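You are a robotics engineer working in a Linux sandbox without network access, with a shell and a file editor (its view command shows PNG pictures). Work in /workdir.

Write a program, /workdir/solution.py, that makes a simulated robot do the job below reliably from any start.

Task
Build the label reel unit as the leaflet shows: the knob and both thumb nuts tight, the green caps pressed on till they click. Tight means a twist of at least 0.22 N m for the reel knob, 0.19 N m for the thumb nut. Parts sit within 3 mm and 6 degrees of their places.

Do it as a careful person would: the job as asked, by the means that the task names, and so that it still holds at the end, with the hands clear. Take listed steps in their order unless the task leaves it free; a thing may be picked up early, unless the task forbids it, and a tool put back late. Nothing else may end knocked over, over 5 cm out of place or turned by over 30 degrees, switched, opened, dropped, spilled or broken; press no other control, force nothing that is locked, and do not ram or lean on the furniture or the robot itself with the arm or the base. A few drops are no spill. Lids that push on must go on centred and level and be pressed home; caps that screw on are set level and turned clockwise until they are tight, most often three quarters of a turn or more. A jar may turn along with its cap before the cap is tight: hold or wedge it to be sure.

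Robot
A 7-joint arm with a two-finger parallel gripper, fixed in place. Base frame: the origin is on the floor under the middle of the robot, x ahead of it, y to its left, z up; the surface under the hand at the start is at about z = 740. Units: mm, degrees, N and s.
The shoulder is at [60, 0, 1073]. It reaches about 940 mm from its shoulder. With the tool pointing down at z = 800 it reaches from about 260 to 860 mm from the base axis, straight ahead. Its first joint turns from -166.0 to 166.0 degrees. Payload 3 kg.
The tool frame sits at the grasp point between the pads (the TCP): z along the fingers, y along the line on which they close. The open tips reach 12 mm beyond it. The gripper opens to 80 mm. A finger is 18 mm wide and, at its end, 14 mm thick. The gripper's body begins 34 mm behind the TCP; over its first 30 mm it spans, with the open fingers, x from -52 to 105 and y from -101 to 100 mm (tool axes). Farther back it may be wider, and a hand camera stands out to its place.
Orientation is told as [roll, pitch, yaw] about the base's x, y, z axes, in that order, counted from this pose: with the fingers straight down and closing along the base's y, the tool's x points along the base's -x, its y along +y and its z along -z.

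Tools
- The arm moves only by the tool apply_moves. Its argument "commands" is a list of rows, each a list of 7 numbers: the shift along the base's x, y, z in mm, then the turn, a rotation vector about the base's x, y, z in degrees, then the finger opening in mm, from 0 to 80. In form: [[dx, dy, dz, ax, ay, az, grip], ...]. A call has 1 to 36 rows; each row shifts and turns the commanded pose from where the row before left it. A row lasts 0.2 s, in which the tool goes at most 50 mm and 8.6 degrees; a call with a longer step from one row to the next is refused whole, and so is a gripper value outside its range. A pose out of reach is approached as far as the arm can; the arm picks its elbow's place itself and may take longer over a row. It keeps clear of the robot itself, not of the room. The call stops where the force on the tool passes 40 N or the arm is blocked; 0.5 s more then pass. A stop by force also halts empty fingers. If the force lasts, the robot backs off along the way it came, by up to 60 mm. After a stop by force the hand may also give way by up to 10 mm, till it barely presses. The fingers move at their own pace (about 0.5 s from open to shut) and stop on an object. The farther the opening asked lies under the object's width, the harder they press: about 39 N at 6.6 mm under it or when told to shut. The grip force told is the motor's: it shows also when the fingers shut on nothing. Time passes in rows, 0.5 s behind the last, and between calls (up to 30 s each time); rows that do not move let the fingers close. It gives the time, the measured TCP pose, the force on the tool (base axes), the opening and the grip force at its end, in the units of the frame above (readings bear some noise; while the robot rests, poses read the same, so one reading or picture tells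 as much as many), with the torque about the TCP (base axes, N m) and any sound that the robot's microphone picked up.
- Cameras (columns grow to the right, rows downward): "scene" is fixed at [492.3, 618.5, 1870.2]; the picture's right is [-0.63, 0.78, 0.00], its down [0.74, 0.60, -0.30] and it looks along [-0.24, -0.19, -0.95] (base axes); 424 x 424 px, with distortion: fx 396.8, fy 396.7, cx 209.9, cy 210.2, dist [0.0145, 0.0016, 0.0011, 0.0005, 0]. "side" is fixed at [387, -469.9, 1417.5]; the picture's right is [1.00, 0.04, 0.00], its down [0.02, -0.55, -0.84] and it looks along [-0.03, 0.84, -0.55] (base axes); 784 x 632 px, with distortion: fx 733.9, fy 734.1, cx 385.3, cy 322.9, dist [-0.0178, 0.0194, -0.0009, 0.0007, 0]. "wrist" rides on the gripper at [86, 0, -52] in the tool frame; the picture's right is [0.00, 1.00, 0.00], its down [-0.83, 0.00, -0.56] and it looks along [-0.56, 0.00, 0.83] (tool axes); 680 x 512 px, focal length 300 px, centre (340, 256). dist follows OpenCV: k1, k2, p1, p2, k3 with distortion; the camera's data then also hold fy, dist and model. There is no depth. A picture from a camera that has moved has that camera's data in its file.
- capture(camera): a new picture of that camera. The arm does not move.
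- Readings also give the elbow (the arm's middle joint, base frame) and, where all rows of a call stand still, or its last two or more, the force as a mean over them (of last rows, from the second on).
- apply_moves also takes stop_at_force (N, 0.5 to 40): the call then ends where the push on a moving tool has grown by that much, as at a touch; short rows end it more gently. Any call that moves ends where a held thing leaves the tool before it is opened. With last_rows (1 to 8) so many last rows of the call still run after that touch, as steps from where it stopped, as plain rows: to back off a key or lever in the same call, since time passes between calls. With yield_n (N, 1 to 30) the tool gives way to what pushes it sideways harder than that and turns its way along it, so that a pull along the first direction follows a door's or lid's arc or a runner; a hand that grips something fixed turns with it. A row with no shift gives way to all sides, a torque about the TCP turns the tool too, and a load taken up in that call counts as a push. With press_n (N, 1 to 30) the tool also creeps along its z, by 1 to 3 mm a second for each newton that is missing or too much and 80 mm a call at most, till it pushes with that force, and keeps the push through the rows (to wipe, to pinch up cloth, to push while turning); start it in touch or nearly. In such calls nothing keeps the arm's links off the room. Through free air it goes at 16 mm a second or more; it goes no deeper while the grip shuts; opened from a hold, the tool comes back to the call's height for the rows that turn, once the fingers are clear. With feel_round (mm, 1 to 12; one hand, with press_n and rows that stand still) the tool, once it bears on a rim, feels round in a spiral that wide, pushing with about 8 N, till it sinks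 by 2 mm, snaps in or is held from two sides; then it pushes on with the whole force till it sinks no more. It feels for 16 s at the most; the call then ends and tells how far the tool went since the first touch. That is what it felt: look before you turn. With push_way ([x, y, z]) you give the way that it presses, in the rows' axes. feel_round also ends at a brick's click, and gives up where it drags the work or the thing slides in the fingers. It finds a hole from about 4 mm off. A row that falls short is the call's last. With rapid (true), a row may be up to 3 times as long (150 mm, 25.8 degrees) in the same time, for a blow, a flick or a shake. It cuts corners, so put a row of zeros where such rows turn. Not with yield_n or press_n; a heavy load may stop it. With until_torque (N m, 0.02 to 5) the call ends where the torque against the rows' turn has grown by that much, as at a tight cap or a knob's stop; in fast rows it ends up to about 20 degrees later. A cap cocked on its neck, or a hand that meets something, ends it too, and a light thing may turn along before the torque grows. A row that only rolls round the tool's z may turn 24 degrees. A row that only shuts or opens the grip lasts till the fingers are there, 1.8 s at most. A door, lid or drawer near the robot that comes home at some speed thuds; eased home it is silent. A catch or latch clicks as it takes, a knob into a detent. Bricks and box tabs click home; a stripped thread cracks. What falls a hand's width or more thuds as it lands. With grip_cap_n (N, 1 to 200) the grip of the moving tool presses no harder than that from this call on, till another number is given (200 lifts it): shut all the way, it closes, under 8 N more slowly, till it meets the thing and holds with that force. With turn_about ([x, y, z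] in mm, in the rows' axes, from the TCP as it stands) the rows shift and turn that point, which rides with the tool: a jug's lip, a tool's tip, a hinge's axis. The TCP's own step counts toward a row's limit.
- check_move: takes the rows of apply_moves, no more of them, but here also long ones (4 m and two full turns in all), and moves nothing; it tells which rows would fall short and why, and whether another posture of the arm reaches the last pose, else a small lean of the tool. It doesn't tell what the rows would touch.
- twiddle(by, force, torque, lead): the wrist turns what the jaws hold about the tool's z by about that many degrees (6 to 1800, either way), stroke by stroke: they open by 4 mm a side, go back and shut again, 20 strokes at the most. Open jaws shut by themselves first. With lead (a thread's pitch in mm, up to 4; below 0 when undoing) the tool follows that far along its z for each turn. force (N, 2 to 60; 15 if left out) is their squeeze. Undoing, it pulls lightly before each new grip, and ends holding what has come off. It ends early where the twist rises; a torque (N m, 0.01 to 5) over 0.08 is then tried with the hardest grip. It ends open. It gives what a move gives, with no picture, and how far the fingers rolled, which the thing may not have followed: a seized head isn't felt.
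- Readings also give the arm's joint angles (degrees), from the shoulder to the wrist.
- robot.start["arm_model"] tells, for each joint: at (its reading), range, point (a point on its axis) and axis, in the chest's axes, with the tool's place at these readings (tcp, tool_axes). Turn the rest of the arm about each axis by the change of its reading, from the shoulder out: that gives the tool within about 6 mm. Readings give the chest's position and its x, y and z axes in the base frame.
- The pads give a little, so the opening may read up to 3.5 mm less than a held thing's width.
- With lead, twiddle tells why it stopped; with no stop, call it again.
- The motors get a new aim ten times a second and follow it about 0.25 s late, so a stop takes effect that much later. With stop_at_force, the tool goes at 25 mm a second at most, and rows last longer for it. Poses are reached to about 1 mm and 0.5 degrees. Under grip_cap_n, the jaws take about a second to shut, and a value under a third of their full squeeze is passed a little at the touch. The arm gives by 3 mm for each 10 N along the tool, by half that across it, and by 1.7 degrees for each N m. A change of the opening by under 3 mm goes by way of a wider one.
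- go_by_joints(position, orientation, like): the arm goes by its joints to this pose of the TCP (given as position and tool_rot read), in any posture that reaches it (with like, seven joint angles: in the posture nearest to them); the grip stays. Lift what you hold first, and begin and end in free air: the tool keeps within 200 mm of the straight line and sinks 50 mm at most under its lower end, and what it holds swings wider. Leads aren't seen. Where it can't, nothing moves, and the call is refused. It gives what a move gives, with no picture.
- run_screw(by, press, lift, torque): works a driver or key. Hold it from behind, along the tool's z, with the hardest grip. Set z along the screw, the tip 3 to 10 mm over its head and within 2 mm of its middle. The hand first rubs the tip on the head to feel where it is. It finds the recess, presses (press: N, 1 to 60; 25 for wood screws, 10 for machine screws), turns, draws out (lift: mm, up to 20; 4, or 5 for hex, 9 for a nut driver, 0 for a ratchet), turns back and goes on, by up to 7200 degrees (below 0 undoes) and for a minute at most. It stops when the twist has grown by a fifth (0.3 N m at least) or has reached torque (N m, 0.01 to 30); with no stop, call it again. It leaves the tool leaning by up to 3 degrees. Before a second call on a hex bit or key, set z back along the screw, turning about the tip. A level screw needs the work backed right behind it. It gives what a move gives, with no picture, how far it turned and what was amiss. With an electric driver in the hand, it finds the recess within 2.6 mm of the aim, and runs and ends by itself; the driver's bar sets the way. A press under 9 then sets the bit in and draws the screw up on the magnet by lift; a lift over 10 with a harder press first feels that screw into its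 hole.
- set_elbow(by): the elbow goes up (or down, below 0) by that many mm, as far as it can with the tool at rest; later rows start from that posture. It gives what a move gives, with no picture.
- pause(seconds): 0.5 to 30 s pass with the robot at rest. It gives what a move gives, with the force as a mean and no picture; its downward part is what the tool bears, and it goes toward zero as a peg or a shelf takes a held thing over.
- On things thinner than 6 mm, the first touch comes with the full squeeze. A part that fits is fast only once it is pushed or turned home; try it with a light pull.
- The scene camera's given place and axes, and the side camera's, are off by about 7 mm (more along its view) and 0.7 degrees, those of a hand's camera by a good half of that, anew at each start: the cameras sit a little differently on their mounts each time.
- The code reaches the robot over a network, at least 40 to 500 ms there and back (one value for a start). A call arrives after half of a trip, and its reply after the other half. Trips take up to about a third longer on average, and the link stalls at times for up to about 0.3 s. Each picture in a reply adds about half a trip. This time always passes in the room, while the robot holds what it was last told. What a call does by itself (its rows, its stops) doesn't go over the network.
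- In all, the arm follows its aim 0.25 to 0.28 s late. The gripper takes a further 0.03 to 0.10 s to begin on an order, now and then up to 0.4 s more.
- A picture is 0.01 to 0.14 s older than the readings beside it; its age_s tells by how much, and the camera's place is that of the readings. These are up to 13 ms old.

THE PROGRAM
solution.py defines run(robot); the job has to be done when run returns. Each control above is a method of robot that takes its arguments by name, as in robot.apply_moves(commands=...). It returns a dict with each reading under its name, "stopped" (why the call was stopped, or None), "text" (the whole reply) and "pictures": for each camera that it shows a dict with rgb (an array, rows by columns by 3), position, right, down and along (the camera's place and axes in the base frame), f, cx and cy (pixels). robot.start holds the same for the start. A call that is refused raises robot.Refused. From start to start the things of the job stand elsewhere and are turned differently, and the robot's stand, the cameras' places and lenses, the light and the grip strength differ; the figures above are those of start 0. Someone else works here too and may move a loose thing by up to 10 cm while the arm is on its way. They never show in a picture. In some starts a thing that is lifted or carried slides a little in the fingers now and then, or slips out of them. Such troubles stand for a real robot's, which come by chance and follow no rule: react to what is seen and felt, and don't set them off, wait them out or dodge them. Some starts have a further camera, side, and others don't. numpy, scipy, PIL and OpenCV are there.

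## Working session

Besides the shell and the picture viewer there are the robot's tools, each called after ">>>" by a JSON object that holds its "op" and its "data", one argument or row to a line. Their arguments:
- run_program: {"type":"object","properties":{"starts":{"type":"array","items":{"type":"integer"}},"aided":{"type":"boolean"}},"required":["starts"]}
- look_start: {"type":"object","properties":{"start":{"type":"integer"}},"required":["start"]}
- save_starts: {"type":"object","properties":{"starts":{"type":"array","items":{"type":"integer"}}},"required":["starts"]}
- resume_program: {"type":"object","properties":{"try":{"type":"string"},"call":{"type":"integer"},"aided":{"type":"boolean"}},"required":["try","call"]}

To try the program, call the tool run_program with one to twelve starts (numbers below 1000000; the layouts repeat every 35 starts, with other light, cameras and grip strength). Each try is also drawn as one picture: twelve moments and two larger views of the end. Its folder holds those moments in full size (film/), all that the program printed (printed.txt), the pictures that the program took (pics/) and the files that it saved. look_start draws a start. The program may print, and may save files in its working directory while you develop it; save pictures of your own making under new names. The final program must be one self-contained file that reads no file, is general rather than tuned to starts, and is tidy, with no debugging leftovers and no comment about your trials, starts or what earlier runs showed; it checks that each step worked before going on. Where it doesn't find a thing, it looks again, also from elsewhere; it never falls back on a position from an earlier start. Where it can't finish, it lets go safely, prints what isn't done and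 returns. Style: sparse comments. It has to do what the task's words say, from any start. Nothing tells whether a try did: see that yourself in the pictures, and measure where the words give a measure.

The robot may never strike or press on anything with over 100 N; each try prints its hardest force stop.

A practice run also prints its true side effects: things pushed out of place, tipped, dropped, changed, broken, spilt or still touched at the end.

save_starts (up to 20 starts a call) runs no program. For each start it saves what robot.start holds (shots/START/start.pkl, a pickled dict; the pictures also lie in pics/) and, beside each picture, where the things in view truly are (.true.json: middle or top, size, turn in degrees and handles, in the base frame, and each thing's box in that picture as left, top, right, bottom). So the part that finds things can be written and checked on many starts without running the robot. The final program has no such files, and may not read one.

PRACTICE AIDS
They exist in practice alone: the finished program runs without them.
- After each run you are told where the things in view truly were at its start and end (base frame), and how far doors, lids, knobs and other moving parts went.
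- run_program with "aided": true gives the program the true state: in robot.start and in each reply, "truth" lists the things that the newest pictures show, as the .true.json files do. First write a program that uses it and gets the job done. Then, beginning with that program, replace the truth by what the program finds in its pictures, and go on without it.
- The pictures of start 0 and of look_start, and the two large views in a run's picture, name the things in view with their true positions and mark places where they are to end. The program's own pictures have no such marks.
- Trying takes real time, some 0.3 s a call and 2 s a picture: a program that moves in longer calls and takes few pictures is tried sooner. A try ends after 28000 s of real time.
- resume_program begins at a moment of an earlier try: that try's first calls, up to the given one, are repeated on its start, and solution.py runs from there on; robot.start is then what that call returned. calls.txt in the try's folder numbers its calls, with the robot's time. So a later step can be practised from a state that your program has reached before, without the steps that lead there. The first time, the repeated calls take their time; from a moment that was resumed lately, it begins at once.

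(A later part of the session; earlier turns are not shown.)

```bash
cd /workdir; ls dev dev/src runs; wc -l dev/src/*
```

```text
dev:
ba.pkl
ba.py
ba2.py
build.py
collect.py
dbg.py
devlog.py
l11.png
l14.png
l16.png
l19.png
l21.png
l23.png
l7.png
lg.sh
load.py
ov.py
scenes0.png
scenes1.png
scenes2.png
src
t.png
t2.png
t_cal.py
t_close.py
t_col.py
t_collar.png
t_det.py
t_dims.py
t_knob.png
t_misc.py
t_plate.py
tri.py
truth.py
viz.py
x1.py
x2.py
x3.py
x4.py
x5.py
xexp.py
xlib.py
xres.py

dev/src:
00_head.py
10_view.py
20_plate.py
30_arm.py
40_parts.py
50_bench.py
60_worker.py
70_build.py

runs:
003_start0
004_start0
005_start0
006_start14
006_start16
006_start19
006_start2
006_start25
006_start26
006_start27
006_start4
006_start7
006_start9
007_start9
008_start0
009_start0
010_start0
011_start0
012_start0
013_start0
014_start0
014_start1
015_start0
015_start1
015_start3
015_start4
015_start5
015_start6
   92 dev/src/00_head.py
  140 dev/src/10_view.py
  104 dev/src/20_plate.py
  160 dev/src/30_arm.py
  177 dev/src/40_parts.py
  226 dev/src/50_bench.py
  350 dev/src/60_worker.py
  178 dev/src/70_build.py
 1427 total
```

```bash
cd /workdir; cat dev/src/00_head.py dev/src/10_view.py dev/src/30_arm.py
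```

```text
"""Builds the label reel unit, step by step as its leaflet shows.

Lengths are in mm and angles in degrees. A hand pose is [x, y, z, yaw, pitch].
"""
import functools
import itertools

import cv2
import numpy as np
from scipy.optimize import least_squares
from scipy.spatial.transform import Rotation

UP = np.array([0.0, 0.0, 1.0])
FINGERS_DOWN = np.diag([-1.0, 1.0, -1.0])
LENS = np.array([86.0, 0.0, -52.0])
LENS_AXIS = np.array([-0.562, 0.0, 0.827])
BENCH_Z = 740.0

# The base plate, from the middle of its top: x to the right, y away from its label.
PLATE_HALF = (129.8, 74.9)
PLATE_HEIGHT = 20.0
LABEL = (-5.1, 95.1, -70.1, -55.9)
SPINDLE = (-75.0, 15.0)
DRIVE_SHAFT, PRESSURE_SHAFT = (50.75, -35.0), (76.25, -35.0)
GUIDE_SHAFTS = ((30.0, 45.0), (100.0, 45.0))
POSTS = ((15.0, -35.0), (112.0, -35.0))
PINS = ((-76.0, -58.0), (-54.0, -58.0))
SHAFTS = (DRIVE_SHAFT, PRESSURE_SHAFT) + GUIDE_SHAFTS
SPINDLE_TOP, SPINDLE_SHOULDER = 114.5, 97.5
SHAFT_TOP, POST_TOP, STUD_TOP, PIN_TOP = 77.0, 68.0, 95.5, 16.0


class Trouble(Exception):
    """A step did not go as it should."""


class Slipped(Trouble):
    """The part has left the fingers."""


def turn(axis, angle):
    return Rotation.from_euler(axis, angle, degrees=True).as_matrix()


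def hand_axes(yaw, pitch):
    return turn("ZY", [yaw, pitch]) @ FINGERS_DOWN


def wrap(angle, period=360.0):
    return (angle + period / 2) % period - period / 2


def bearing(vector):
    return np.degrees(np.arctan2(vector[1], vector[0]))


def unit(vectors):
    return vectors / (np.linalg.norm(vectors, axis=-1, keepdims=True) + 1e-12)


def circle(count, phase=0.0):
    angles = phase + np.arange(count) * 2 * np.pi / count
    return np.stack([np.cos(angles), np.sin(angles), 0 * angles], axis=1)


class Frame:
    def __init__(self, origin, axes):
        self.origin, self.axes = np.array(origin, float), np.array(axes, float)

    @property
    def yaw(self):
        return bearing(self.axes[:, 0])

    def outward(self, points):
        return np.asarray(points, float) @ self.axes.T + self.origin

    def inward(self, points):
        return (np.asarray(points, float) - self.origin) @ self.axes

    def carry(self, frame):
        return Frame(self.outward(frame.origin), self.axes @ frame.axes)

    def locate(self, frame):
        return Frame(self.inward(frame.origin), self.axes.T @ frame.axes)


def level_frame(x, y, z, yaw):
    return Frame([x, y, z], turn("z", yaw))


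def hand_frame(pose):
    return Frame(pose[:3], hand_axes(pose[3], pose[4]))
def hand_boxes(opening):
    """The hand as boxes (low corner, high corner) in the tool frame, fingers first."""
    half = opening / 2
    boxes = []
    for side in (-1, 1):
        for width, inner, outer, back, front in ((9, 0, 14, -8, 12), (10, 8, 21, -16, -8), (11, 8, 26, -34, -16)):
            y0, y1 = sorted((side * (half + inner), side * (half + outer)))
            boxes.append(((-width, y0, back), (width, y1, front)))
    boxes += [((-21, -102, -50), (21, 102, -34)), ((-27, -103, -80), (27, 103, -50)),
              ((-33, -103, -125), (33, 103, -80)), ((-53, -17, -80), (-25, 17, -41)),
              ((69, -15, -84), (106, 15, -45)), ((25, -10, -106), (80, 10, -68)),
              ((-46, -46, -290), (46, 46, -110))]
    return np.array(boxes, float)


def box_corners(box):
    return np.array(list(itertools.product(*np.transpose(box))))


@functools.lru_cache(None)
def hand_points(opening):
    """Points all over the fingers, and all over the rest of the hand, in the tool frame."""
    def skin(box, spacing):
        lines = [np.linspace(low, high, int((high - low) / spacing) + 2) for low, high in box.T]
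        points = np.stack(np.meshgrid(*lines), axis=-1).reshape(-1, 3)
        return points[((points == box[0]) | (points == box[1])).any(1)]

    boxes = hand_boxes(opening)
    return np.concatenate([skin(box, 6) for box in boxes[:6]]), np.concatenate([skin(box, 16) for box in boxes[6:]])


class View:
    """A picture with its camera; hand and opening are given for the wrist camera."""
    DECODE = ((np.arange(256) / 255.0) ** 2.2).astype(np.float32)

    def __init__(self, picture, hand=None, opening=80.0):
        self.rgb = np.asarray(picture["rgb"], np.uint8)
        origin = picture["position"] if hand is None else hand.outward(LENS)
        self.given = Frame(origin, np.array([picture[k] for k in ("right", "down", "along")]).T)
        self.camera = self.given
        self.focal = np.array([picture["f"], picture.get("fy", picture["f"])])
        self.centre = np.array([picture["cx"], picture["cy"]]) - 0.5
        self.distortion = picture.get("dist")
        self.hand, self.opening = hand, opening
        self.colours = {}

    def corrected(self, mount):
        return self.given.carry(Frame(mount[:3], Rotation.from_rotvec(mount[3:], degrees=True).as_matrix()))

    def linear(self):
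        return self.DECODE[self.rgb]

    def unhidden(self):
        mask = np.ones(self.rgb.shape[:2], np.uint8)
        if self.hand is not None:
            mask[-22:] = 0
            for box in hand_boxes(self.opening)[:6]:
                outline = cv2.convexHull(self.project(self.hand.outward(box_corners(box))).astype(np.int32))
                cv2.fillConvexPoly(mask, outline, 0)
        return cv2.erode(mask, np.ones((7, 7), np.uint8)).astype(np.float32)

    def classify(self, bench_colour):
        """Makes a soft map for each colour, judged against the bench's own colour and brightness."""
        logs = np.log(cv2.GaussianBlur(self.linear, (0, 0), 0.7) + 0.002) - bench_colour.astype(np.float32)
        red, blue, light = logs[..., 0] - logs[..., 1], logs[..., 2] - logs[..., 1], logs.mean(2)

        def within(values, low, high, soft):
            return np.clip(np.minimum(values - low, high - values) / soft + 0.5, 0, 1)

        bench = within(red, -0.22, 0.18, 0.1) * within(blue, -0.25, 0.25, 0.15)
        if (bench > 0.8).sum() > 5000:
            light = light - np.clip(np.median(light[bench > 0.8]), -0.6, 0.6)
        neutral = within(red, 0.18, 0.75, 0.1) * within(blue, -0.55, 0.4, 0.15)
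        olive = within(red, -0.1, 0.6, 0.1) * within(blue, -2.0, -0.35, 0.15)
        glare = within(self.linear[..., :2].min(2), 0.8, 9, 0.1)
        self.light = light
        self.colours = {
            "bench": bench,
            "tray": within(red, -0.5, 0.25, 0.1) * within(blue, 0.4, 1.1, 0.15),
            "grey": np.maximum(neutral * within(light, -1.0, 9, 0.4), glare),
            "cream": np.maximum(neutral * within(light, -1.2, 9, 0.4), olive),
            "black": within(red, 0.1, 0.8, 0.15) * within(blue, -0.4, 0.45, 0.15) * within(light, -9, -1.35, 0.5),
            "yellow": np.maximum(within(red, 0.25, 1.5, 0.2) * within(blue, -9, -0.5, 0.25), glare),
            "orange": within(red, 1.25, 9, 0.4) * within(blue, -9, 0.05, 0.3),
            "red": within(red, 1.25, 9, 0.4) * within(blue, -0.2, 1.2, 0.3),
            "blue": within(red, -0.7, 0.3, 0.15) * within(blue, 1.03, 9, 0.25),
            "green": within(red, -9, -0.5, 0.25) * within(blue, -9, -0.35, 0.25),
        }

    def project(self, points, camera=None):
        local = (camera or self.camera).inward(points)
        flat = np.clip(local[..., :2] / np.maximum(local[..., 2:], 1.0), -5, 5)
        if self.distortion is not None:
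            square = np.minimum((flat ** 2).sum(-1, keepdims=True), 1.0)
            flat = flat * (1 + self.distortion[0] * square + self.distortion[1] * square ** 2)
        return flat * self.focal + self.centre

    @staticmethod
    def sample(image, pixels):
        pixels = np.asarray(pixels, np.float32)
        count = pixels.size // 2
        table = np.zeros((count // 256 + 1, 256, 2), np.float32)
        table.reshape(-1, 2)[:count] = pixels.reshape(-1, 2)
        values = cv2.remap(image, table, None, cv2.INTER_LINEAR, borderMode=cv2.BORDER_CONSTANT)
        return values.reshape((-1,) + image.shape[2:])[:count].reshape(pixels.shape[:-1] + image.shape[2:])

    def shows(self, pixels):
        return self.sample(self.unhidden, pixels) > 0.99

    def edge_directions(self, points, tangents, outward):
        pixels = self.project(points)
        along = unit(self.project(points + 0.1 * tangents) - pixels)
        across = along[:, ::-1] * [1, -1]
        flip = ((self.project(points + 0.1 * outward) - pixels) * across).sum(1) < 0
        across[flip] *= -1
        return pixels, across

    def find_edges(self, pixels, across, reach, sign=None):
        """Finds the edge near each pixel; sign tells where it must get brighter (1) or darker (-1)."""
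        steps = np.arange(-reach - 1.5, reach + 1.6, 0.25)
        line = pixels[:, None] + steps[None, :, None] * across[:, None]
        along = across[:, None, ::-1] * [0.7, -0.7]
        profile = sum(self.sample(self.linear, line + k * along) for k in (-1, 0, 1)) / 3
        steps, rows = steps[3:-3], np.arange(len(pixels))
        change = profile[:, 6:] - profile[:, :-6]
        level = profile[:, 6:] + profile[:, :-6] + 0.01
        slope = np.linalg.norm(change, axis=2) / np.sqrt(3)
        contrast = np.linalg.norm(change / level, axis=2) / np.sqrt(3)
        if sign is not None:
            contrast = contrast * (change.mean(2) * sign[:, None] >= 0)
        best = np.argmax(contrast * np.exp(-0.5 * (steps / (1.2 * reach)) ** 2), axis=1)
        near = np.abs(steps[None] - steps[best, None]) <= 1.0
        peak = np.argmax(slope * near, axis=1)
        weight = np.maximum(slope - 0.5 * slope[rows, peak, None], 0) * (np.abs(steps[None] - steps[peak, None]) <= 1.5)
        offset = (weight * steps).sum(1) / (weight.sum(1) + 1e-12)
        visible = self.shows(line[:, [0, -1]]).all(1)
        found = visible & (contrast[rows, best] > 0.07) & (np.abs(offset) < reach)
        return pixels + offset[:, None] * across, found, visible
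class Arm:
    """Moves the hand by poses and keeps track of what it was last told."""
    ROLL_RANGE = (-95.0, 185.0)
    UPPER_REACH = 716.0

    def __init__(self, robot):
        self.robot = robot
        start = robot.start
        self.shoulder = np.add(start["chest position"], start["arm_model"]["point"][0])
        self.mount = np.zeros(6)
        self.grip, self.sounds = 80.0, ""
        self.read(start, adopt=True)
        _ARM[0] = self  #dev

    def read(self, reply, adopt=False):
        self.reply = reply
        if _ARM[0] and (reply.get("stopped") and "as was asked" not in reply["stopped"] or reply.get("heard")):  #dev
            log("    [", (reply["stopped"] or "")[8:90], reply.get("heard", ""), reply.get("stops so far", ""), "]")  #dev
        self.hand = Frame(reply["position"], turn("xyz", reply["tool_rot"]) @ FINGERS_DOWN)
        self.width = reply["width"]
        self.sounds += " " + str(reply.get("heard", ""))
        self.force = np.array(reply.get("mean force", reply["force"]))
        if adopt or "commanded pose is now" in reply["text"]:
            self.aim = self.hand
        return reply

    @property
    def pose(self):
        yaw, pitch, _ = Rotation.from_matrix(self.aim.axes @ FINGERS_DOWN).as_euler("ZYX", degrees=True)
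        return np.array([*self.aim.origin, yaw, pitch])

    def azimuth(self, point):
        return bearing(point[:2] - self.shoulder[:2])

    def radius(self, point):
        return np.linalg.norm(point[:2] - self.shoulder[:2])

    def roll(self, pose):
        """How far the wrist is turned from having the camera on the robot's side."""
        middle = np.mean(self.ROLL_RANGE)
        return wrap(pose[3] - self.azimuth(pose) - middle) + middle

    def stretch(self, pose):
        """How far the wrist joint is beyond its greatest distance from the shoulder."""
        way = hand_axes(*pose[3:])[:, 2]
        outward = pose[:3] - 207 * way - self.shoulder
        return np.linalg.norm(outward - 88 * unit(outward - (outward @ way) * way)) - self.UPPER_REACH

    def reaches(self, pose):
        flange = pose[:3] - 207 * hand_axes(*pose[3:])[:, 2]
        return (self.ROLL_RANGE[0] <= self.roll(pose) <= self.ROLL_RANGE[1] and self.stretch(pose) <= 0
                and min(self.radius(pose), self.radius(flange)) > 270)

    def drawn_in(self, pose, spare=0.0):
        pose = pose.copy()
        while self.stretch(pose) > -spare and self.radius(pose) > 400:
            pose[:2] -= 4 * unit(pose[:2] - self.shoulder[:2])
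        return pose

    def rows(self, frames):
        rows, last = [], self.aim
        for frame in frames:
            twist = Rotation.from_matrix(frame.axes @ last.axes.T).as_rotvec(degrees=True)
            rows.append([*map(float, frame.origin - last.origin), *map(float, twist), float(self.grip)])
            last = frame
        return rows

    def follow(self, frames, **options):
        """Runs one row for each frame; tells why it stopped, if it did."""
        for first in range(0, len(frames), 36):
            batch, start = frames[first:first + 36], self.aim
            rows = self.rows(batch)
            self.aim = batch[-1]
            stop = self.read(self.robot.apply_moves(commands=rows, **options))["stopped"]
            if stop and "on the row's line" in stop:
                way = unit(batch[-1].origin - start.origin)
                self.aim = Frame(start.origin + ((self.hand.origin - start.origin) @ way) * way, start.axes)
            elif stop:
                self.aim = self.hand
            if stop and "left the tool" in stop:
                raise Slipped("a part slipped out of the fingers")
            if stop:
                return stop
        return None

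    def line(self, start, end, stride):
        twist = Rotation.from_matrix(end.axes @ start.axes.T).as_rotvec(degrees=True)
        count = int(max(np.linalg.norm(end.origin - start.origin) / stride, np.linalg.norm(twist) / 5)) + 1
        return [Frame(start.origin + share * (end.origin - start.origin),
                      Rotation.from_rotvec(share * twist, degrees=True).as_matrix() @ start.axes)
                for share in np.arange(1, count + 1) / count]

    def shift(self, vector, stride=20.0, **options):
        return self.follow(self.line(self.aim, Frame(self.aim.origin + vector, self.aim.axes), stride), **options)

    def set_grip(self, opening, **options):
        self.grip = float(np.clip(opening, 0, 80))
        return self.follow([self.aim] * 3, **options)

    def press(self, force, rows=8, **options):
        """Pushes straight down with this force."""
        rows = self.rows([self.aim] * rows)
        stop = self.read(self.robot.apply_moves(commands=rows, press_n=force, push_way=[0, 0, -1], **options), True)["stopped"]
        if stop and "left the tool" in stop:
            raise Slipped("a part slipped out of the fingers")

    def is_at(self, frame):
        twist = Rotation.from_matrix(frame.axes @ self.hand.axes.T).magnitude()
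        return np.linalg.norm(frame.origin - self.hand.origin) < 6 and twist < np.radians(2)

    def arc(self, start, end, stride=40.0):
        """Poses from start to end, swung round the shoulder so that the wrist stays in its range."""
        def polar(pose):
            return np.array([self.azimuth(pose), self.radius(pose), pose[2], self.roll(pose), pose[4]])

        first = polar(start)
        first[3] = wrap(first[3] + self.reply["joint angles"][6]) - self.reply["joint angles"][6]
        change = polar(end) - first
        length = np.linalg.norm([np.radians(change[0]) * max(first[1], first[1] + change[1]), *change[1:3]])
        count = int(max(length / stride, np.hypot(change[0] + change[3], change[4]) / 7.0)) + 1
        poses = []
        for share in (np.arange(count) + 0.5) / count:
            azimuth, radius, z, roll, pitch = first + share * change
            place = self.shoulder[:2] + radius * turn("z", azimuth)[:2, 0]
            poses.append(self.drawn_in(np.array([*place, z, azimuth + roll, pitch])))
        return poses + [end]

    def rest(self, seconds=0.5):
        self.read(self.robot.pause(seconds=seconds))

    def ease_to(self, frame):
        """Spirals in on a nearby frame, which keeps the joints from sticking short of it."""
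        self.follow([Frame(frame.origin + size * turn("z", 90 * k)[:, 0], frame.axes)
                     for k, size in enumerate(np.linspace(2.2, 0, 12))])
        self.aim = Frame(self.hand.origin, frame.axes)

    def look(self):
        self.rest()
        if np.linalg.norm(self.hand.origin - self.aim.origin) > 1.8:
            self.aim = Frame(self.hand.origin, self.aim.axes)
        view = View(self.robot.capture(camera="wrist")["pictures"]["wrist"], self.hand, self.width)
        view.camera = view.corrected(self.mount)
        keep(view)  #dev
        return view

    def viewpoint(self, target, distance, roll, pitch):
        """The pose that shows target in the middle of the wrist picture, or as nearly as the arm can."""
        def aimed(lean):
            yaw = self.azimuth(target) + roll
            pose = np.array([*(target - hand_axes(yaw, lean) @ (LENS + distance * LENS_AXIS)), yaw, lean])
            pose[3] += np.clip(self.roll(pose), *np.add(self.ROLL_RANGE, (5, -5))) - self.roll(pose)
            return pose

        for lean in sorted(np.arange(-15, 41, 5.0), key=lambda lean: abs(lean - pitch)):
            pose = aimed(pitch if abs(lean - pitch) < 2.6 else lean)
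            if self.reaches(pose) and self.stretch(pose) < -15 and self.radius(pose) > 340:
                return pose
        pose = aimed(pitch)
        pose[:2] += unit(pose[:2] - self.shoulder[:2]) * max(0.0, 340 - self.radius(pose))
        return self.drawn_in(pose, 15)
```

```bash
cd /workdir; cat dev/src/40_parts.py dev/src/50_bench.py
```

```text
class Prism:
    """A convex outline drawn out from height low to high, with its rims bevelled."""

    def __init__(self, outline, low, high, bevel=0.5):
        self.outline, self.low, self.high, self.bevel = np.array(outline, float), low, high, bevel
        self.sides = np.roll(self.outline, -1, axis=0) - self.outline
        self.normals = unit(np.cross(self.sides, UP))

    def corners(self):
        return np.concatenate([self.outline + self.low * UP, self.outline + self.high * UP])

    def skin(self):
        steps = np.linspace(0, 1, int(np.linalg.norm(self.sides, axis=1).max() / 10) + 1, endpoint=False)
        rim = (self.outline + steps[:, None, None] * self.sides).reshape(-1, 3)
        return np.concatenate([rim + self.low * UP, rim + self.high * UP, 0.5 * rim + self.low * UP])

    def hides(self, points, eye):
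        """Whether the prism lies between the points and the eye."""
        normals = np.concatenate([self.normals, [UP, -UP]])
        limits = np.concatenate([(self.normals * self.outline).sum(1), [self.high, -self.low]]) + 0.2
        rate = (eye - points) @ normals.T
        crossing = (limits - points @ normals.T) / np.where(np.abs(rate) < 1e-9, 1e-9, rate)
        return np.where(rate < 0, crossing, 0).max(1) < np.where(rate >= 0, crossing, 1).min(1)

    def silhouette(self, eye, spacing):
        """Points, tangents and outward ways along the outline that the eye sees."""
        facing = ((eye - self.outline) * self.normals).sum(1) > 0
        starts, spans, ways = [], [], []
        for height, way, seen in ((self.high, UP, eye[2] > self.high), (self.low, -UP, eye[2] < self.low)):
            rim = facing != seen
            outward = self.normals[rim] + way
            starts.append(self.outline[rim] + height * UP - outward * self.bevel / 2)
            spans.append(self.sides[rim])
            ways.append(outward)
        upright = facing != np.roll(facing, 1)
        starts.append(self.outline[upright] + (self.low + self.bevel) * UP)
        spans.append(np.tile((self.high - self.low - 2 * self.bevel) * UP, (upright.sum(), 1)))
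        ways.append((self.normals + np.roll(self.normals, 1, axis=0))[upright])
        starts, spans, ways = map(np.concatenate, (starts, spans, ways))
        counts = np.maximum(np.linalg.norm(spans, axis=1) // spacing, 1).astype(int)
        index = np.repeat(np.arange(len(counts)), counts)
        share = (np.arange(len(index)) - np.repeat(np.cumsum(counts) - counts, counts) + 0.5) / counts[index]
        return starts[index] + share[:, None] * spans[index], unit(spans[index]), unit(ways[index])


def cylinder(radius, low, high, bevel=0.5, middle=(0, 0)):
    return Prism(1.003 * radius * circle(32) + [*middle, 0], low, high, bevel)


def block(length, width, low, high, middle=(0, 0)):
    return Prism(np.array([(1, 1, 0), (-1, 1, 0), (-1, -1, 0), (1, -1, 0)]) * [length / 2, width / 2, 0] + [*middle, 0],
                 low, high, 0.2)


class Kind:
    """A sort of part. Its frame lies in the middle of its underside; hold is the height at which it is gripped."""

    def __init__(self, name, count, colour, solids, hold, holes=(), two_way=False):
        self.name, self.count, self.colour, self.solids = name, count, colour, solids
        self.hold, self.holes, self.two_way = hold, holes, two_way
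        self.corners = np.concatenate([solid.corners() for solid in solids])
        self.height = self.corners[:, 2].max()
        self.radius = np.linalg.norm(self.corners[:, :2], axis=1).max()
        self.middle = self.height / 2 * UP
        self.round = len(solids[0].outline) > 4
        self.skin = np.concatenate([solid.skin() for solid in solids])

    def width(self, across):
        return np.ptp(self.solids[-1].corners() @ across)

    def resting(self, place, axes):
        """The frame of the part lying with these axes on the point place."""
        lift = -((self.corners - self.middle) @ axes[2]).min()
        return Frame(place + lift * UP - axes @ self.middle, axes)

    def edges(self, eye, spacing, outer_only):
        """Points, tangents and outward ways of the part's outline, or also of the edges within it."""
        pieces = []
        for solid in self.solids:
            points, tangents, ways = solid.silhouette(eye, spacing)
            keep = np.ones(len(points), bool)
            for other in self.solids:
                if other is not solid:
                    keep &= ~other.hides(points, eye)
                    if outer_only:
                        keep &= ~other.hides(points, 2 * points - eye)
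            pieces.append((points[keep], tangents[keep], ways[keep]))
        if not outer_only and eye[2] > self.height + 10:
            for x, radius in self.holes:
                ways = circle(16)
                pieces.append((radius * ways + [x, 0, self.height], np.cross(UP, ways), ways))
        return [np.concatenate(piece) for piece in zip(*pieces)]

    def probes(self, eye, depth):
        """Points that the eye sees just inside the part's outline, just outside it, and well inside it."""
        points, tangents, ways = self.edges(eye, max(self.radius, self.height / 2) / 8, True)
        across = unit(np.cross(tangents, eye - points))
        across *= np.sign((across * ways).sum(1, keepdims=True))
        return points - depth * across, points + depth * across, 0.6 * points + 0.4 * self.middle


COLLAR = Kind("spacer collar", 1, "orange", [cylinder(13, 0, 14)], 15.0, [(0, 7.2)], two_way=True)
FLANGE = Kind("reel flange", 2, "grey", [cylinder(48, 0, 4, 0.8), cylinder(15, 4, 22, 1.3)], 19.5, [(0, 7.3)])
ROLL = Kind("label roll", 1, "cream", [cylinder(29.6, 0, 60)], 58.0, [(0, 16.7)], two_way=True)
KNOB = Kind("reel knob", 1, "black", [cylinder(10, 0, 7.5), cylinder(17.9, 7.5, 21, 1.2)], 18.0, [(0, 4.6)])
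SENSOR = Kind("label sensor", 1, "yellow", [block(18, 40, 0, 46)], 42.0)
DRIVE = Kind("drive roller", 1, "blue", [cylinder(12.9, 0, 64, 0.3)], 58.0, [(0, 5.0)], two_way=True)
PRESSURE = Kind("pressure roller", 1, "red", [cylinder(10.9, 0, 64, 0.3)], 58.0, [(0, 5.0)], two_way=True)
GUIDE = Kind("guide roller", 2, "grey", [cylinder(9, 0, 64, 0.3)], 58.0, [(0, 5.2)], two_way=True)
CAP = Kind("shaft cap", 2, "green", [cylinder(8, 0, 16.3, 1.4)], 15.5)
BAR = Kind("bearing bar", 1, "grey", [block(124, 22, 0, 14)], 15.0,
           [(-48.5, 4.5), (-12.75, 5.5), (12.75, 5.5), (48.5, 4.5)], two_way=True)
NUT = Kind("thumb nut", 2, "yellow", [cylinder(7, 0, 4.7), cylinder(13.2, 4.7, 17, 0.8)], 15.5, [(0, 4.2)])
KINDS = (FLANGE, BAR, ROLL, SENSOR, DRIVE, PRESSURE, GUIDE, KNOB, COLLAR, NUT, CAP)


class Part:
    def __init__(self, kind, frame):
        self.kind, self.frame = kind, frame
        self.fitted = self.missing = False

    @property
    def middle(self):
        return self.frame.outward(self.kind.middle)

    @property
    def upright(self):
        return self.frame.axes[2, 2] > np.cos(np.radians(25))


def colour_match(kind, frame, views, shifts, depth, relief=None):
    """For each shift of the part: how well its colour fills its outline and ends there, and in how many views."""
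    total, weight = np.zeros(len(shifts)), np.zeros(len(shifts))
    for view in views:
        eye = view.camera.origin
        probes = frame.outward(kind.probes(frame.inward(eye), depth))
        pixels = view.project(probes[:, None] + shifts[None, :, None])
        shown = view.shows(pixels).all(0)
        if relief is not None:
            shown &= ~relief.hides(probes[0], eye) & ~relief.hides(probes[1], eye)
        inside, outside, core = view.sample(view.colours[kind.colour], pixels)
        share = np.where(shown.mean(1) > 0.4, shown.mean(1), 0)
        total += share * ((0.6 * inside + 0.4 * core - outside) * shown).sum(1) / np.maximum(shown.sum(1), 1)
        weight += share
    return total / np.maximum(weight, 0.3), weight


def fit_edges(kind, frame, views, freedom, reaches, relief=None):
    """Fits the part to the edges. Each row of freedom is a shift and turn that costs as much as a small miss."""
    def moved(start, amounts):
        change = amounts @ freedom
        axes = Rotation.from_rotvec(change[3:], degrees=True).as_matrix() @ start.axes
        return Frame(start.outward(kind.middle) + change[:3] - axes @ kind.middle, axes)

    start, amounts, share = frame, np.zeros(len(freedom)), 0.0
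    for reach in reaches:
        sightings, expected = [], 0
        for view in views:
            points, tangents, ways = kind.edges(frame.inward(view.camera.origin), 2.0, False)
            pixels, across = view.edge_directions(frame.outward(points), tangents @ frame.axes.T, ways @ frame.axes.T)
            edges, found, visible = view.find_edges(pixels, across, reach)
            if relief is not None:
                visible &= ~relief.hides(frame.outward(points), view.camera.origin)
            found &= visible
            sightings.append((view, points[found], edges[found], across[found]))
            expected += visible.sum()

        def misses(trial):
            place = moved(start, trial)
            gaps = [((edges - view.project(place.outward(points))) * across).sum(1)
                    for view, points, edges, across in sightings]
            return np.concatenate(gaps + [0.3 * trial])

        fit = least_squares(misses, amounts, loss="soft_l1", f_scale=0.4, max_nfev=10)
        amounts, frame = fit.x, moved(start, fit.x)
        share = (np.abs(fit.fun[:-len(amounts)]) < 1.0).sum() / max(expected, 15)
    return frame, share
class Relief:
    """How high things stand over each spot of the bench, as a map in the plate's frame."""
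    LOW, HIGH, CELL = np.array([-640.0, -420.0]), np.array([860.0, 560.0]), 2.0

    def __init__(self, plate, heights):
        self.plate, self.heights, self.widened = plate, heights, {}

    def cells(self, points):
        return (self.plate.inward(points)[..., :2] - self.LOW) / self.CELL

    def add(self, corners):
        outline = cv2.convexHull((self.cells(corners) * 16).astype(np.int32))
        mask = cv2.fillConvexPoly(np.zeros(self.heights.shape, np.uint8), outline, 1, shift=4)
        np.maximum(self.heights, corners[:, 2].max(), out=self.heights, where=mask > 0)
        self.widened = {}

    def under(self, points, margin=0):
        """The greatest height within margin of each point."""
        if margin not in self.widened:
            size = 2 * int(margin / self.CELL) + 1
            self.widened[margin] = cv2.dilate(self.heights, cv2.getStructuringElement(cv2.MORPH_ELLIPSE, (size, size)))
        i, j = np.moveaxis(np.rint(self.cells(points)).astype(int), -1, 0)
        return self.widened[margin][np.clip(j, 0, self.heights.shape[0] - 1), np.clip(i, 0, self.heights.shape[1] - 1)]

    def clearance(self, points, margin):
        return (points[:, 2] - self.under(points, margin)).min()

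    def hides(self, points, eye):
        path = points[:, None] + np.arange(5.0, 200.0, 3.0)[:, None] * unit(eye - points)[:, None]
        return ((self.under(path) > path[..., 2] + 3) & (path[..., 2] < eye[2])).any(1)


class Bench:
    """What is known of the bench: the plate, what stands round it, and the parts."""
    AREA = ((-450.0, -280.0), (600.0, 380.0))
    TRAY_FLOOR, TRAY_RIM, PEG_TOP, CLUTTER = 5.0, 8.5, 21.0, 45.0

    def __init__(self, plate, views):
        self.plate, self.z, self.parts = plate, plate.origin[2] - PLATE_HEIGHT, []
        spots = plate.outward(ground_grid((-300, -230), (400, 100), 8.0, -PLATE_HEIGHT))
        samples = [view.sample(view.linear, pixels)[view.shows(pixels)]
                   for view, pixels in ((view, view.project(spots)) for view in views)]
        self.colour = np.median(np.log(np.concatenate(samples) + 0.002), axis=0)
        for view in views:
            view.classify(self.colour)
        self.grid = plate.outward(ground_grid(Relief.LOW, Relief.HIGH, Relief.CELL, -PLATE_HEIGHT))
        self.fixed = Relief(plate, np.full(self.grid.shape[:2], self.z, np.float32))
        self.bare, self.seen = self.mosaic(views, "bench", 0.0)
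        self.top = np.zeros(self.bare.shape, np.uint8)
        cv2.fillConvexPoly(self.top, cv2.convexHull(cv2.findNonZero(cv2.erode(
            (self.bare > 0.8).astype(np.uint8), np.ones((5, 5), np.uint8)))), 1)
        self.add_plate()
        self.leaflet = self.add_leaflet()
        self.add_trays(views)

    def mosaic(self, views, colour, height):
        """The most that any view shows of a colour at each spot, and how many views show the spot."""
        most, count = np.zeros(self.grid.shape[:2], np.float32), np.zeros(self.grid.shape[:2], int)
        for view in views:
            pixels = view.project(self.grid + height * UP)
            shown = view.shows(pixels)
            most = np.maximum(most, view.sample(view.colours[colour], pixels) * shown)
            count += shown
        return most, count

    def add_plate(self):
        solids = [block(2 * PLATE_HALF[0], 2 * PLATE_HALF[1], -8, 0), cylinder(6, 0, SPINDLE_TOP, middle=SPINDLE)]
        solids += [block(26, 20, -20, -4, (x, y)) for x in (-105, 105) for y in (-80, 80)]
        solids += [cylinder(4, 0, SHAFT_TOP, middle=place) for place in SHAFTS]
        solids += [cylinder(6, 0, POST_TOP, middle=place) for place in POSTS]
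        solids += [cylinder(3, 0, STUD_TOP, middle=place) for place in POSTS]
        solids += [cylinder(3, 0, PIN_TOP, middle=place) for place in PINS]
        for solid in solids:
            self.fixed.add(self.plate.outward(solid.corners()))

    def add_leaflet(self):
        def paint(x, y):
            inside = (np.abs(x) < 214) & (y > 0)
            return np.where(inside, -1.0 * (y < 24), 1.0 * ((np.abs(x) < 234) & (y > -16) & (y < 24)))

        score, foot = best_match(np.where(self.seen > 0, self.bare, 0.5), self.grid, paint, 245, np.arange(-30, 31, 1.5))
        if score < 0.15:
            return None
        for y in np.arange(0.0, 300.0, 4.0):
            self.fixed.add(foot.outward(block(436, 5, 0, min(y + 4, 156) * np.tan(np.radians(60)), (0, y + 1)).corners()))
        return foot

    def add_trays(self, views):
        blue, _ = self.mosaic(views, "tray", 6.0)
        blue *= 1 - self.mosaic(views, "bench", 6.0)[0]
        self.trays = []
        for length, width, pegs in ((220, 70, ()), (212, 62, (-78, -26, 26, 78))):
            def paint(x, y):
                return 1.0 * ((np.abs(x) < length / 2) & (np.abs(y) < width / 2))

            score, tray = best_match(blue, self.grid, paint, 125, np.arange(-90, 90, 6))
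            if score < 0.5:
                continue
            _, tray = best_match(blue, self.grid, paint, 125, tray.yaw - self.plate.yaw + np.arange(-4, 4.1, 1))
            self.trays.append(tray)
            blue[paint(*np.moveaxis(tray.inward(self.grid)[..., :2], -1, 0)) > 0] = 0
            solids = [block(length, width, 0, self.TRAY_FLOOR)]
            solids += [block(length, 4, 0, self.TRAY_RIM, (0, side * (width / 2 - 2))) for side in (-1, 1)]
            solids += [block(4, width, 0, self.TRAY_RIM, (side * (length / 2 - 2), 0)) for side in (-1, 1)]
            solids += [cylinder(4, 0, self.PEG_TOP, middle=(x, 0)) for x in pegs]
            for solid in solids:
                self.fixed.add(tray.outward(solid.corners()))

    def add_clutter(self):
        """Whatever else covers the bench counts as a low obstacle."""
        known = self.relief().under(self.grid, 14) > self.z + 1
        other = ((self.bare < 0.3) & (self.seen > 0) & (self.top > 0) & ~known).astype(np.uint8)
        other = cv2.morphologyEx(other, cv2.MORPH_OPEN, np.ones((15, 15), np.uint8))
        self.fixed.heights[other > 0] = self.z + self.CLUTTER
        self.fixed.widened = {}

    def relief(self, without=None, bare=False):
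        """The bench with the parts on it, or with nothing but the parts."""
        relief = Relief(self.plate, np.full_like(self.fixed.heights, self.z) if bare else self.fixed.heights.copy())
        for part in self.parts:
            if part is not without:
                for solid in part.kind.solids:
                    relief.add(part.frame.outward(solid.corners()))
        return relief

    def floor(self, spots):
        """The height of the bench, tray or plate at these spots."""
        heights = self.fixed.under(spots)
        return np.where(heights < self.z + PLATE_HEIGHT - 1, np.minimum(heights, self.z + self.TRAY_FLOOR),
                        self.z + PLATE_HEIGHT)

    @staticmethod
    def stances(kind, fallen):
        """The ways in which the part may rest."""
        def spun(axes, period):
            steps = int(np.ceil(np.radians(period) * max(kind.radius, kind.height / 2) / 6))
            return [turn("z", yaw) @ axes for yaw in np.arange(steps) * period / steps]

        if not fallen:
            return [np.eye(3)] if kind.round else spun(np.eye(3), 180)
        stances = [] if kind is FLANGE else spun(turn("x", 90), 180 if len(kind.solids) == 1 else 360)
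        return stances + (spun(turn("y", 90), 180) if kind is SENSOR else [])

    def settle(self, kind, frame, views, relief):
        """Refines a rough place of a part: (how sure it is, frame)."""
        shifts = ground_grid((-4.5, -4.5), (5, 5), 1.5, 0.0).reshape(-1, 3)
        spins = not (kind.round and frame.axes[2, 2] > 0.9)
        middle, trials = frame.outward(kind.middle), []
        for angle in (-4, 0, 4) if spins else (0,):
            axes = turn("z", angle) @ frame.axes
            trial = Frame(middle - axes @ kind.middle, axes)
            scores, _ = colour_match(kind, trial, views, shifts, 1.5)
            trials.append((scores.max(), Frame(trial.origin + shifts[scores.argmax()], axes)))
        frame = max(trials, key=lambda trial: trial[0])[1]
        freedom = np.diag([3.0, 3.0, 0.0, 0.0, 0.0, 8.0])[[True, True, False, False, False, spins]]
        frame, share = fit_edges(kind, frame, views, freedom, (3.0, 2.0, 1.5), relief)
        score, weight = colour_match(kind, frame, views, np.zeros((1, 3)), 2.0, relief)
        return (score[0] + share) / 2 * min(1.0, weight[0] / 0.6) * (score[0] > 0.3), frame

    def search(self, kind, views, fallen, near, without):
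        """The likeliest place of a part of this kind that is not yet known: (how sure it is, frame)."""
        relief, others, stances = self.relief(without), self.relief(without, bare=True), self.stances(kind, fallen)
        spots = self.plate.outward(ground_grid(*self.AREA, 3.0, -PLATE_HEIGHT).reshape(-1, 3))
        if near is not None:
            spots = spots[np.linalg.norm((spots - near[0])[:, :2], axis=1) < near[1]]

        def free(places):
            i, j = np.rint(relief.cells(places)).astype(int).T
            room = (self.top[j, i] > 0) & (others.under(places, 5) < self.z + 1)
            return room & (self.fixed.under(places) < self.z + (PLATE_HEIGHT + 0.5 if near else self.TRAY_RIM + 1))

        spots = spots[free(spots)]
        spots[:, 2] = self.floor(spots)
        if not stances:
            return 0.0, None
        lift = kind.resting(np.zeros(3), stances[0]).outward(kind.middle)
        votes, shown = [], []
        for view in views:
            pixels = view.project(spots + lift)
            shown.append(view.shows(pixels))
            votes.append(view.sample(cv2.blur(view.colours[kind.colour], (7, 7)), pixels) * shown[-1])
        likely = np.sum(votes, 0) > np.maximum(0.45 * np.sum(shown, 0), 0.3)
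        spots, shown = spots[likely], np.array(shown)[:, likely]
        _, tiles = np.unique(spots[:, :2] // 48, axis=0, return_inverse=True)
        rough = []
        for tile in np.unique(tiles):
            here = tiles.ravel() == tile
            middle = spots[here].mean(0)
            chosen = [view for view, sees in zip(views, shown) if sees[here].mean() > 0.5]
            chosen = sorted(chosen, key=lambda view: np.linalg.norm(view.camera.origin - middle))[:4]
            best = (0.2, None, None)
            for axes in stances if chosen else ():
                frame = kind.resting(middle, axes)
                scores, weights = colour_match(kind, frame, chosen, spots[here] - middle, 2.5)
                scores *= np.minimum(1.0, 0.7 + 0.15 * weights)
                if scores.max() > best[0]:
                    best = (scores.max(), Frame(frame.origin + spots[here][scores.argmax()] - middle, axes), chosen)
            if best[1] is not None:
                rough.append(best)
        rough.sort(key=lambda entry: -entry[0])
        found = [self.settle(kind, frame, chosen, relief) for _, frame, chosen in rough[:6]]
        found = [entry for entry in found if free(entry[1].outward([kind.middle]))[0]]
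        return max(found, key=lambda entry: entry[0], default=(0.0, None))

    def find(self, kind, views, near=None, without=None):
        """The frame of a part of this kind, standing or fallen, if the views show one."""
        sure, frame = self.search(kind, views, False, near, without)
        first = sure  #dev
        if sure < 0.75:
            fallen = self.search(kind, views, True, near, without)
            sure, frame = fallen if fallen[0] > sure + 0.03 else (sure, frame)
        log("  find", kind.name, first, sure, *(() if frame is None else (frame.outward(kind.middle), "FALLEN" * int(frame.axes[2, 2] < 0.9))))  #dev
        return frame if sure > 0.55 else None

    def follow(self, view):
        """Keeps up with the loose parts that have left their places in this view."""
        for part in self.parts:
            if part.fitted or np.linalg.norm(part.middle - view.camera.origin) > 480:
                continue
            score, weight = colour_match(part.kind, part.frame, [view], np.zeros((1, 3)), 2.0, self.relief(part))
            if weight[0] > 0.7 and score[0] > 0.7:
                part.missing = False
            elif weight[0] > 0.7 and score[0] < 0.4:
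                log("  gone?", part.kind.name, part.middle, score[0], weight[0])  #dev
                frame = self.find(part.kind, [view], (part.middle, 130), part)
                part.frame, part.missing = frame or part.frame, frame is None
```

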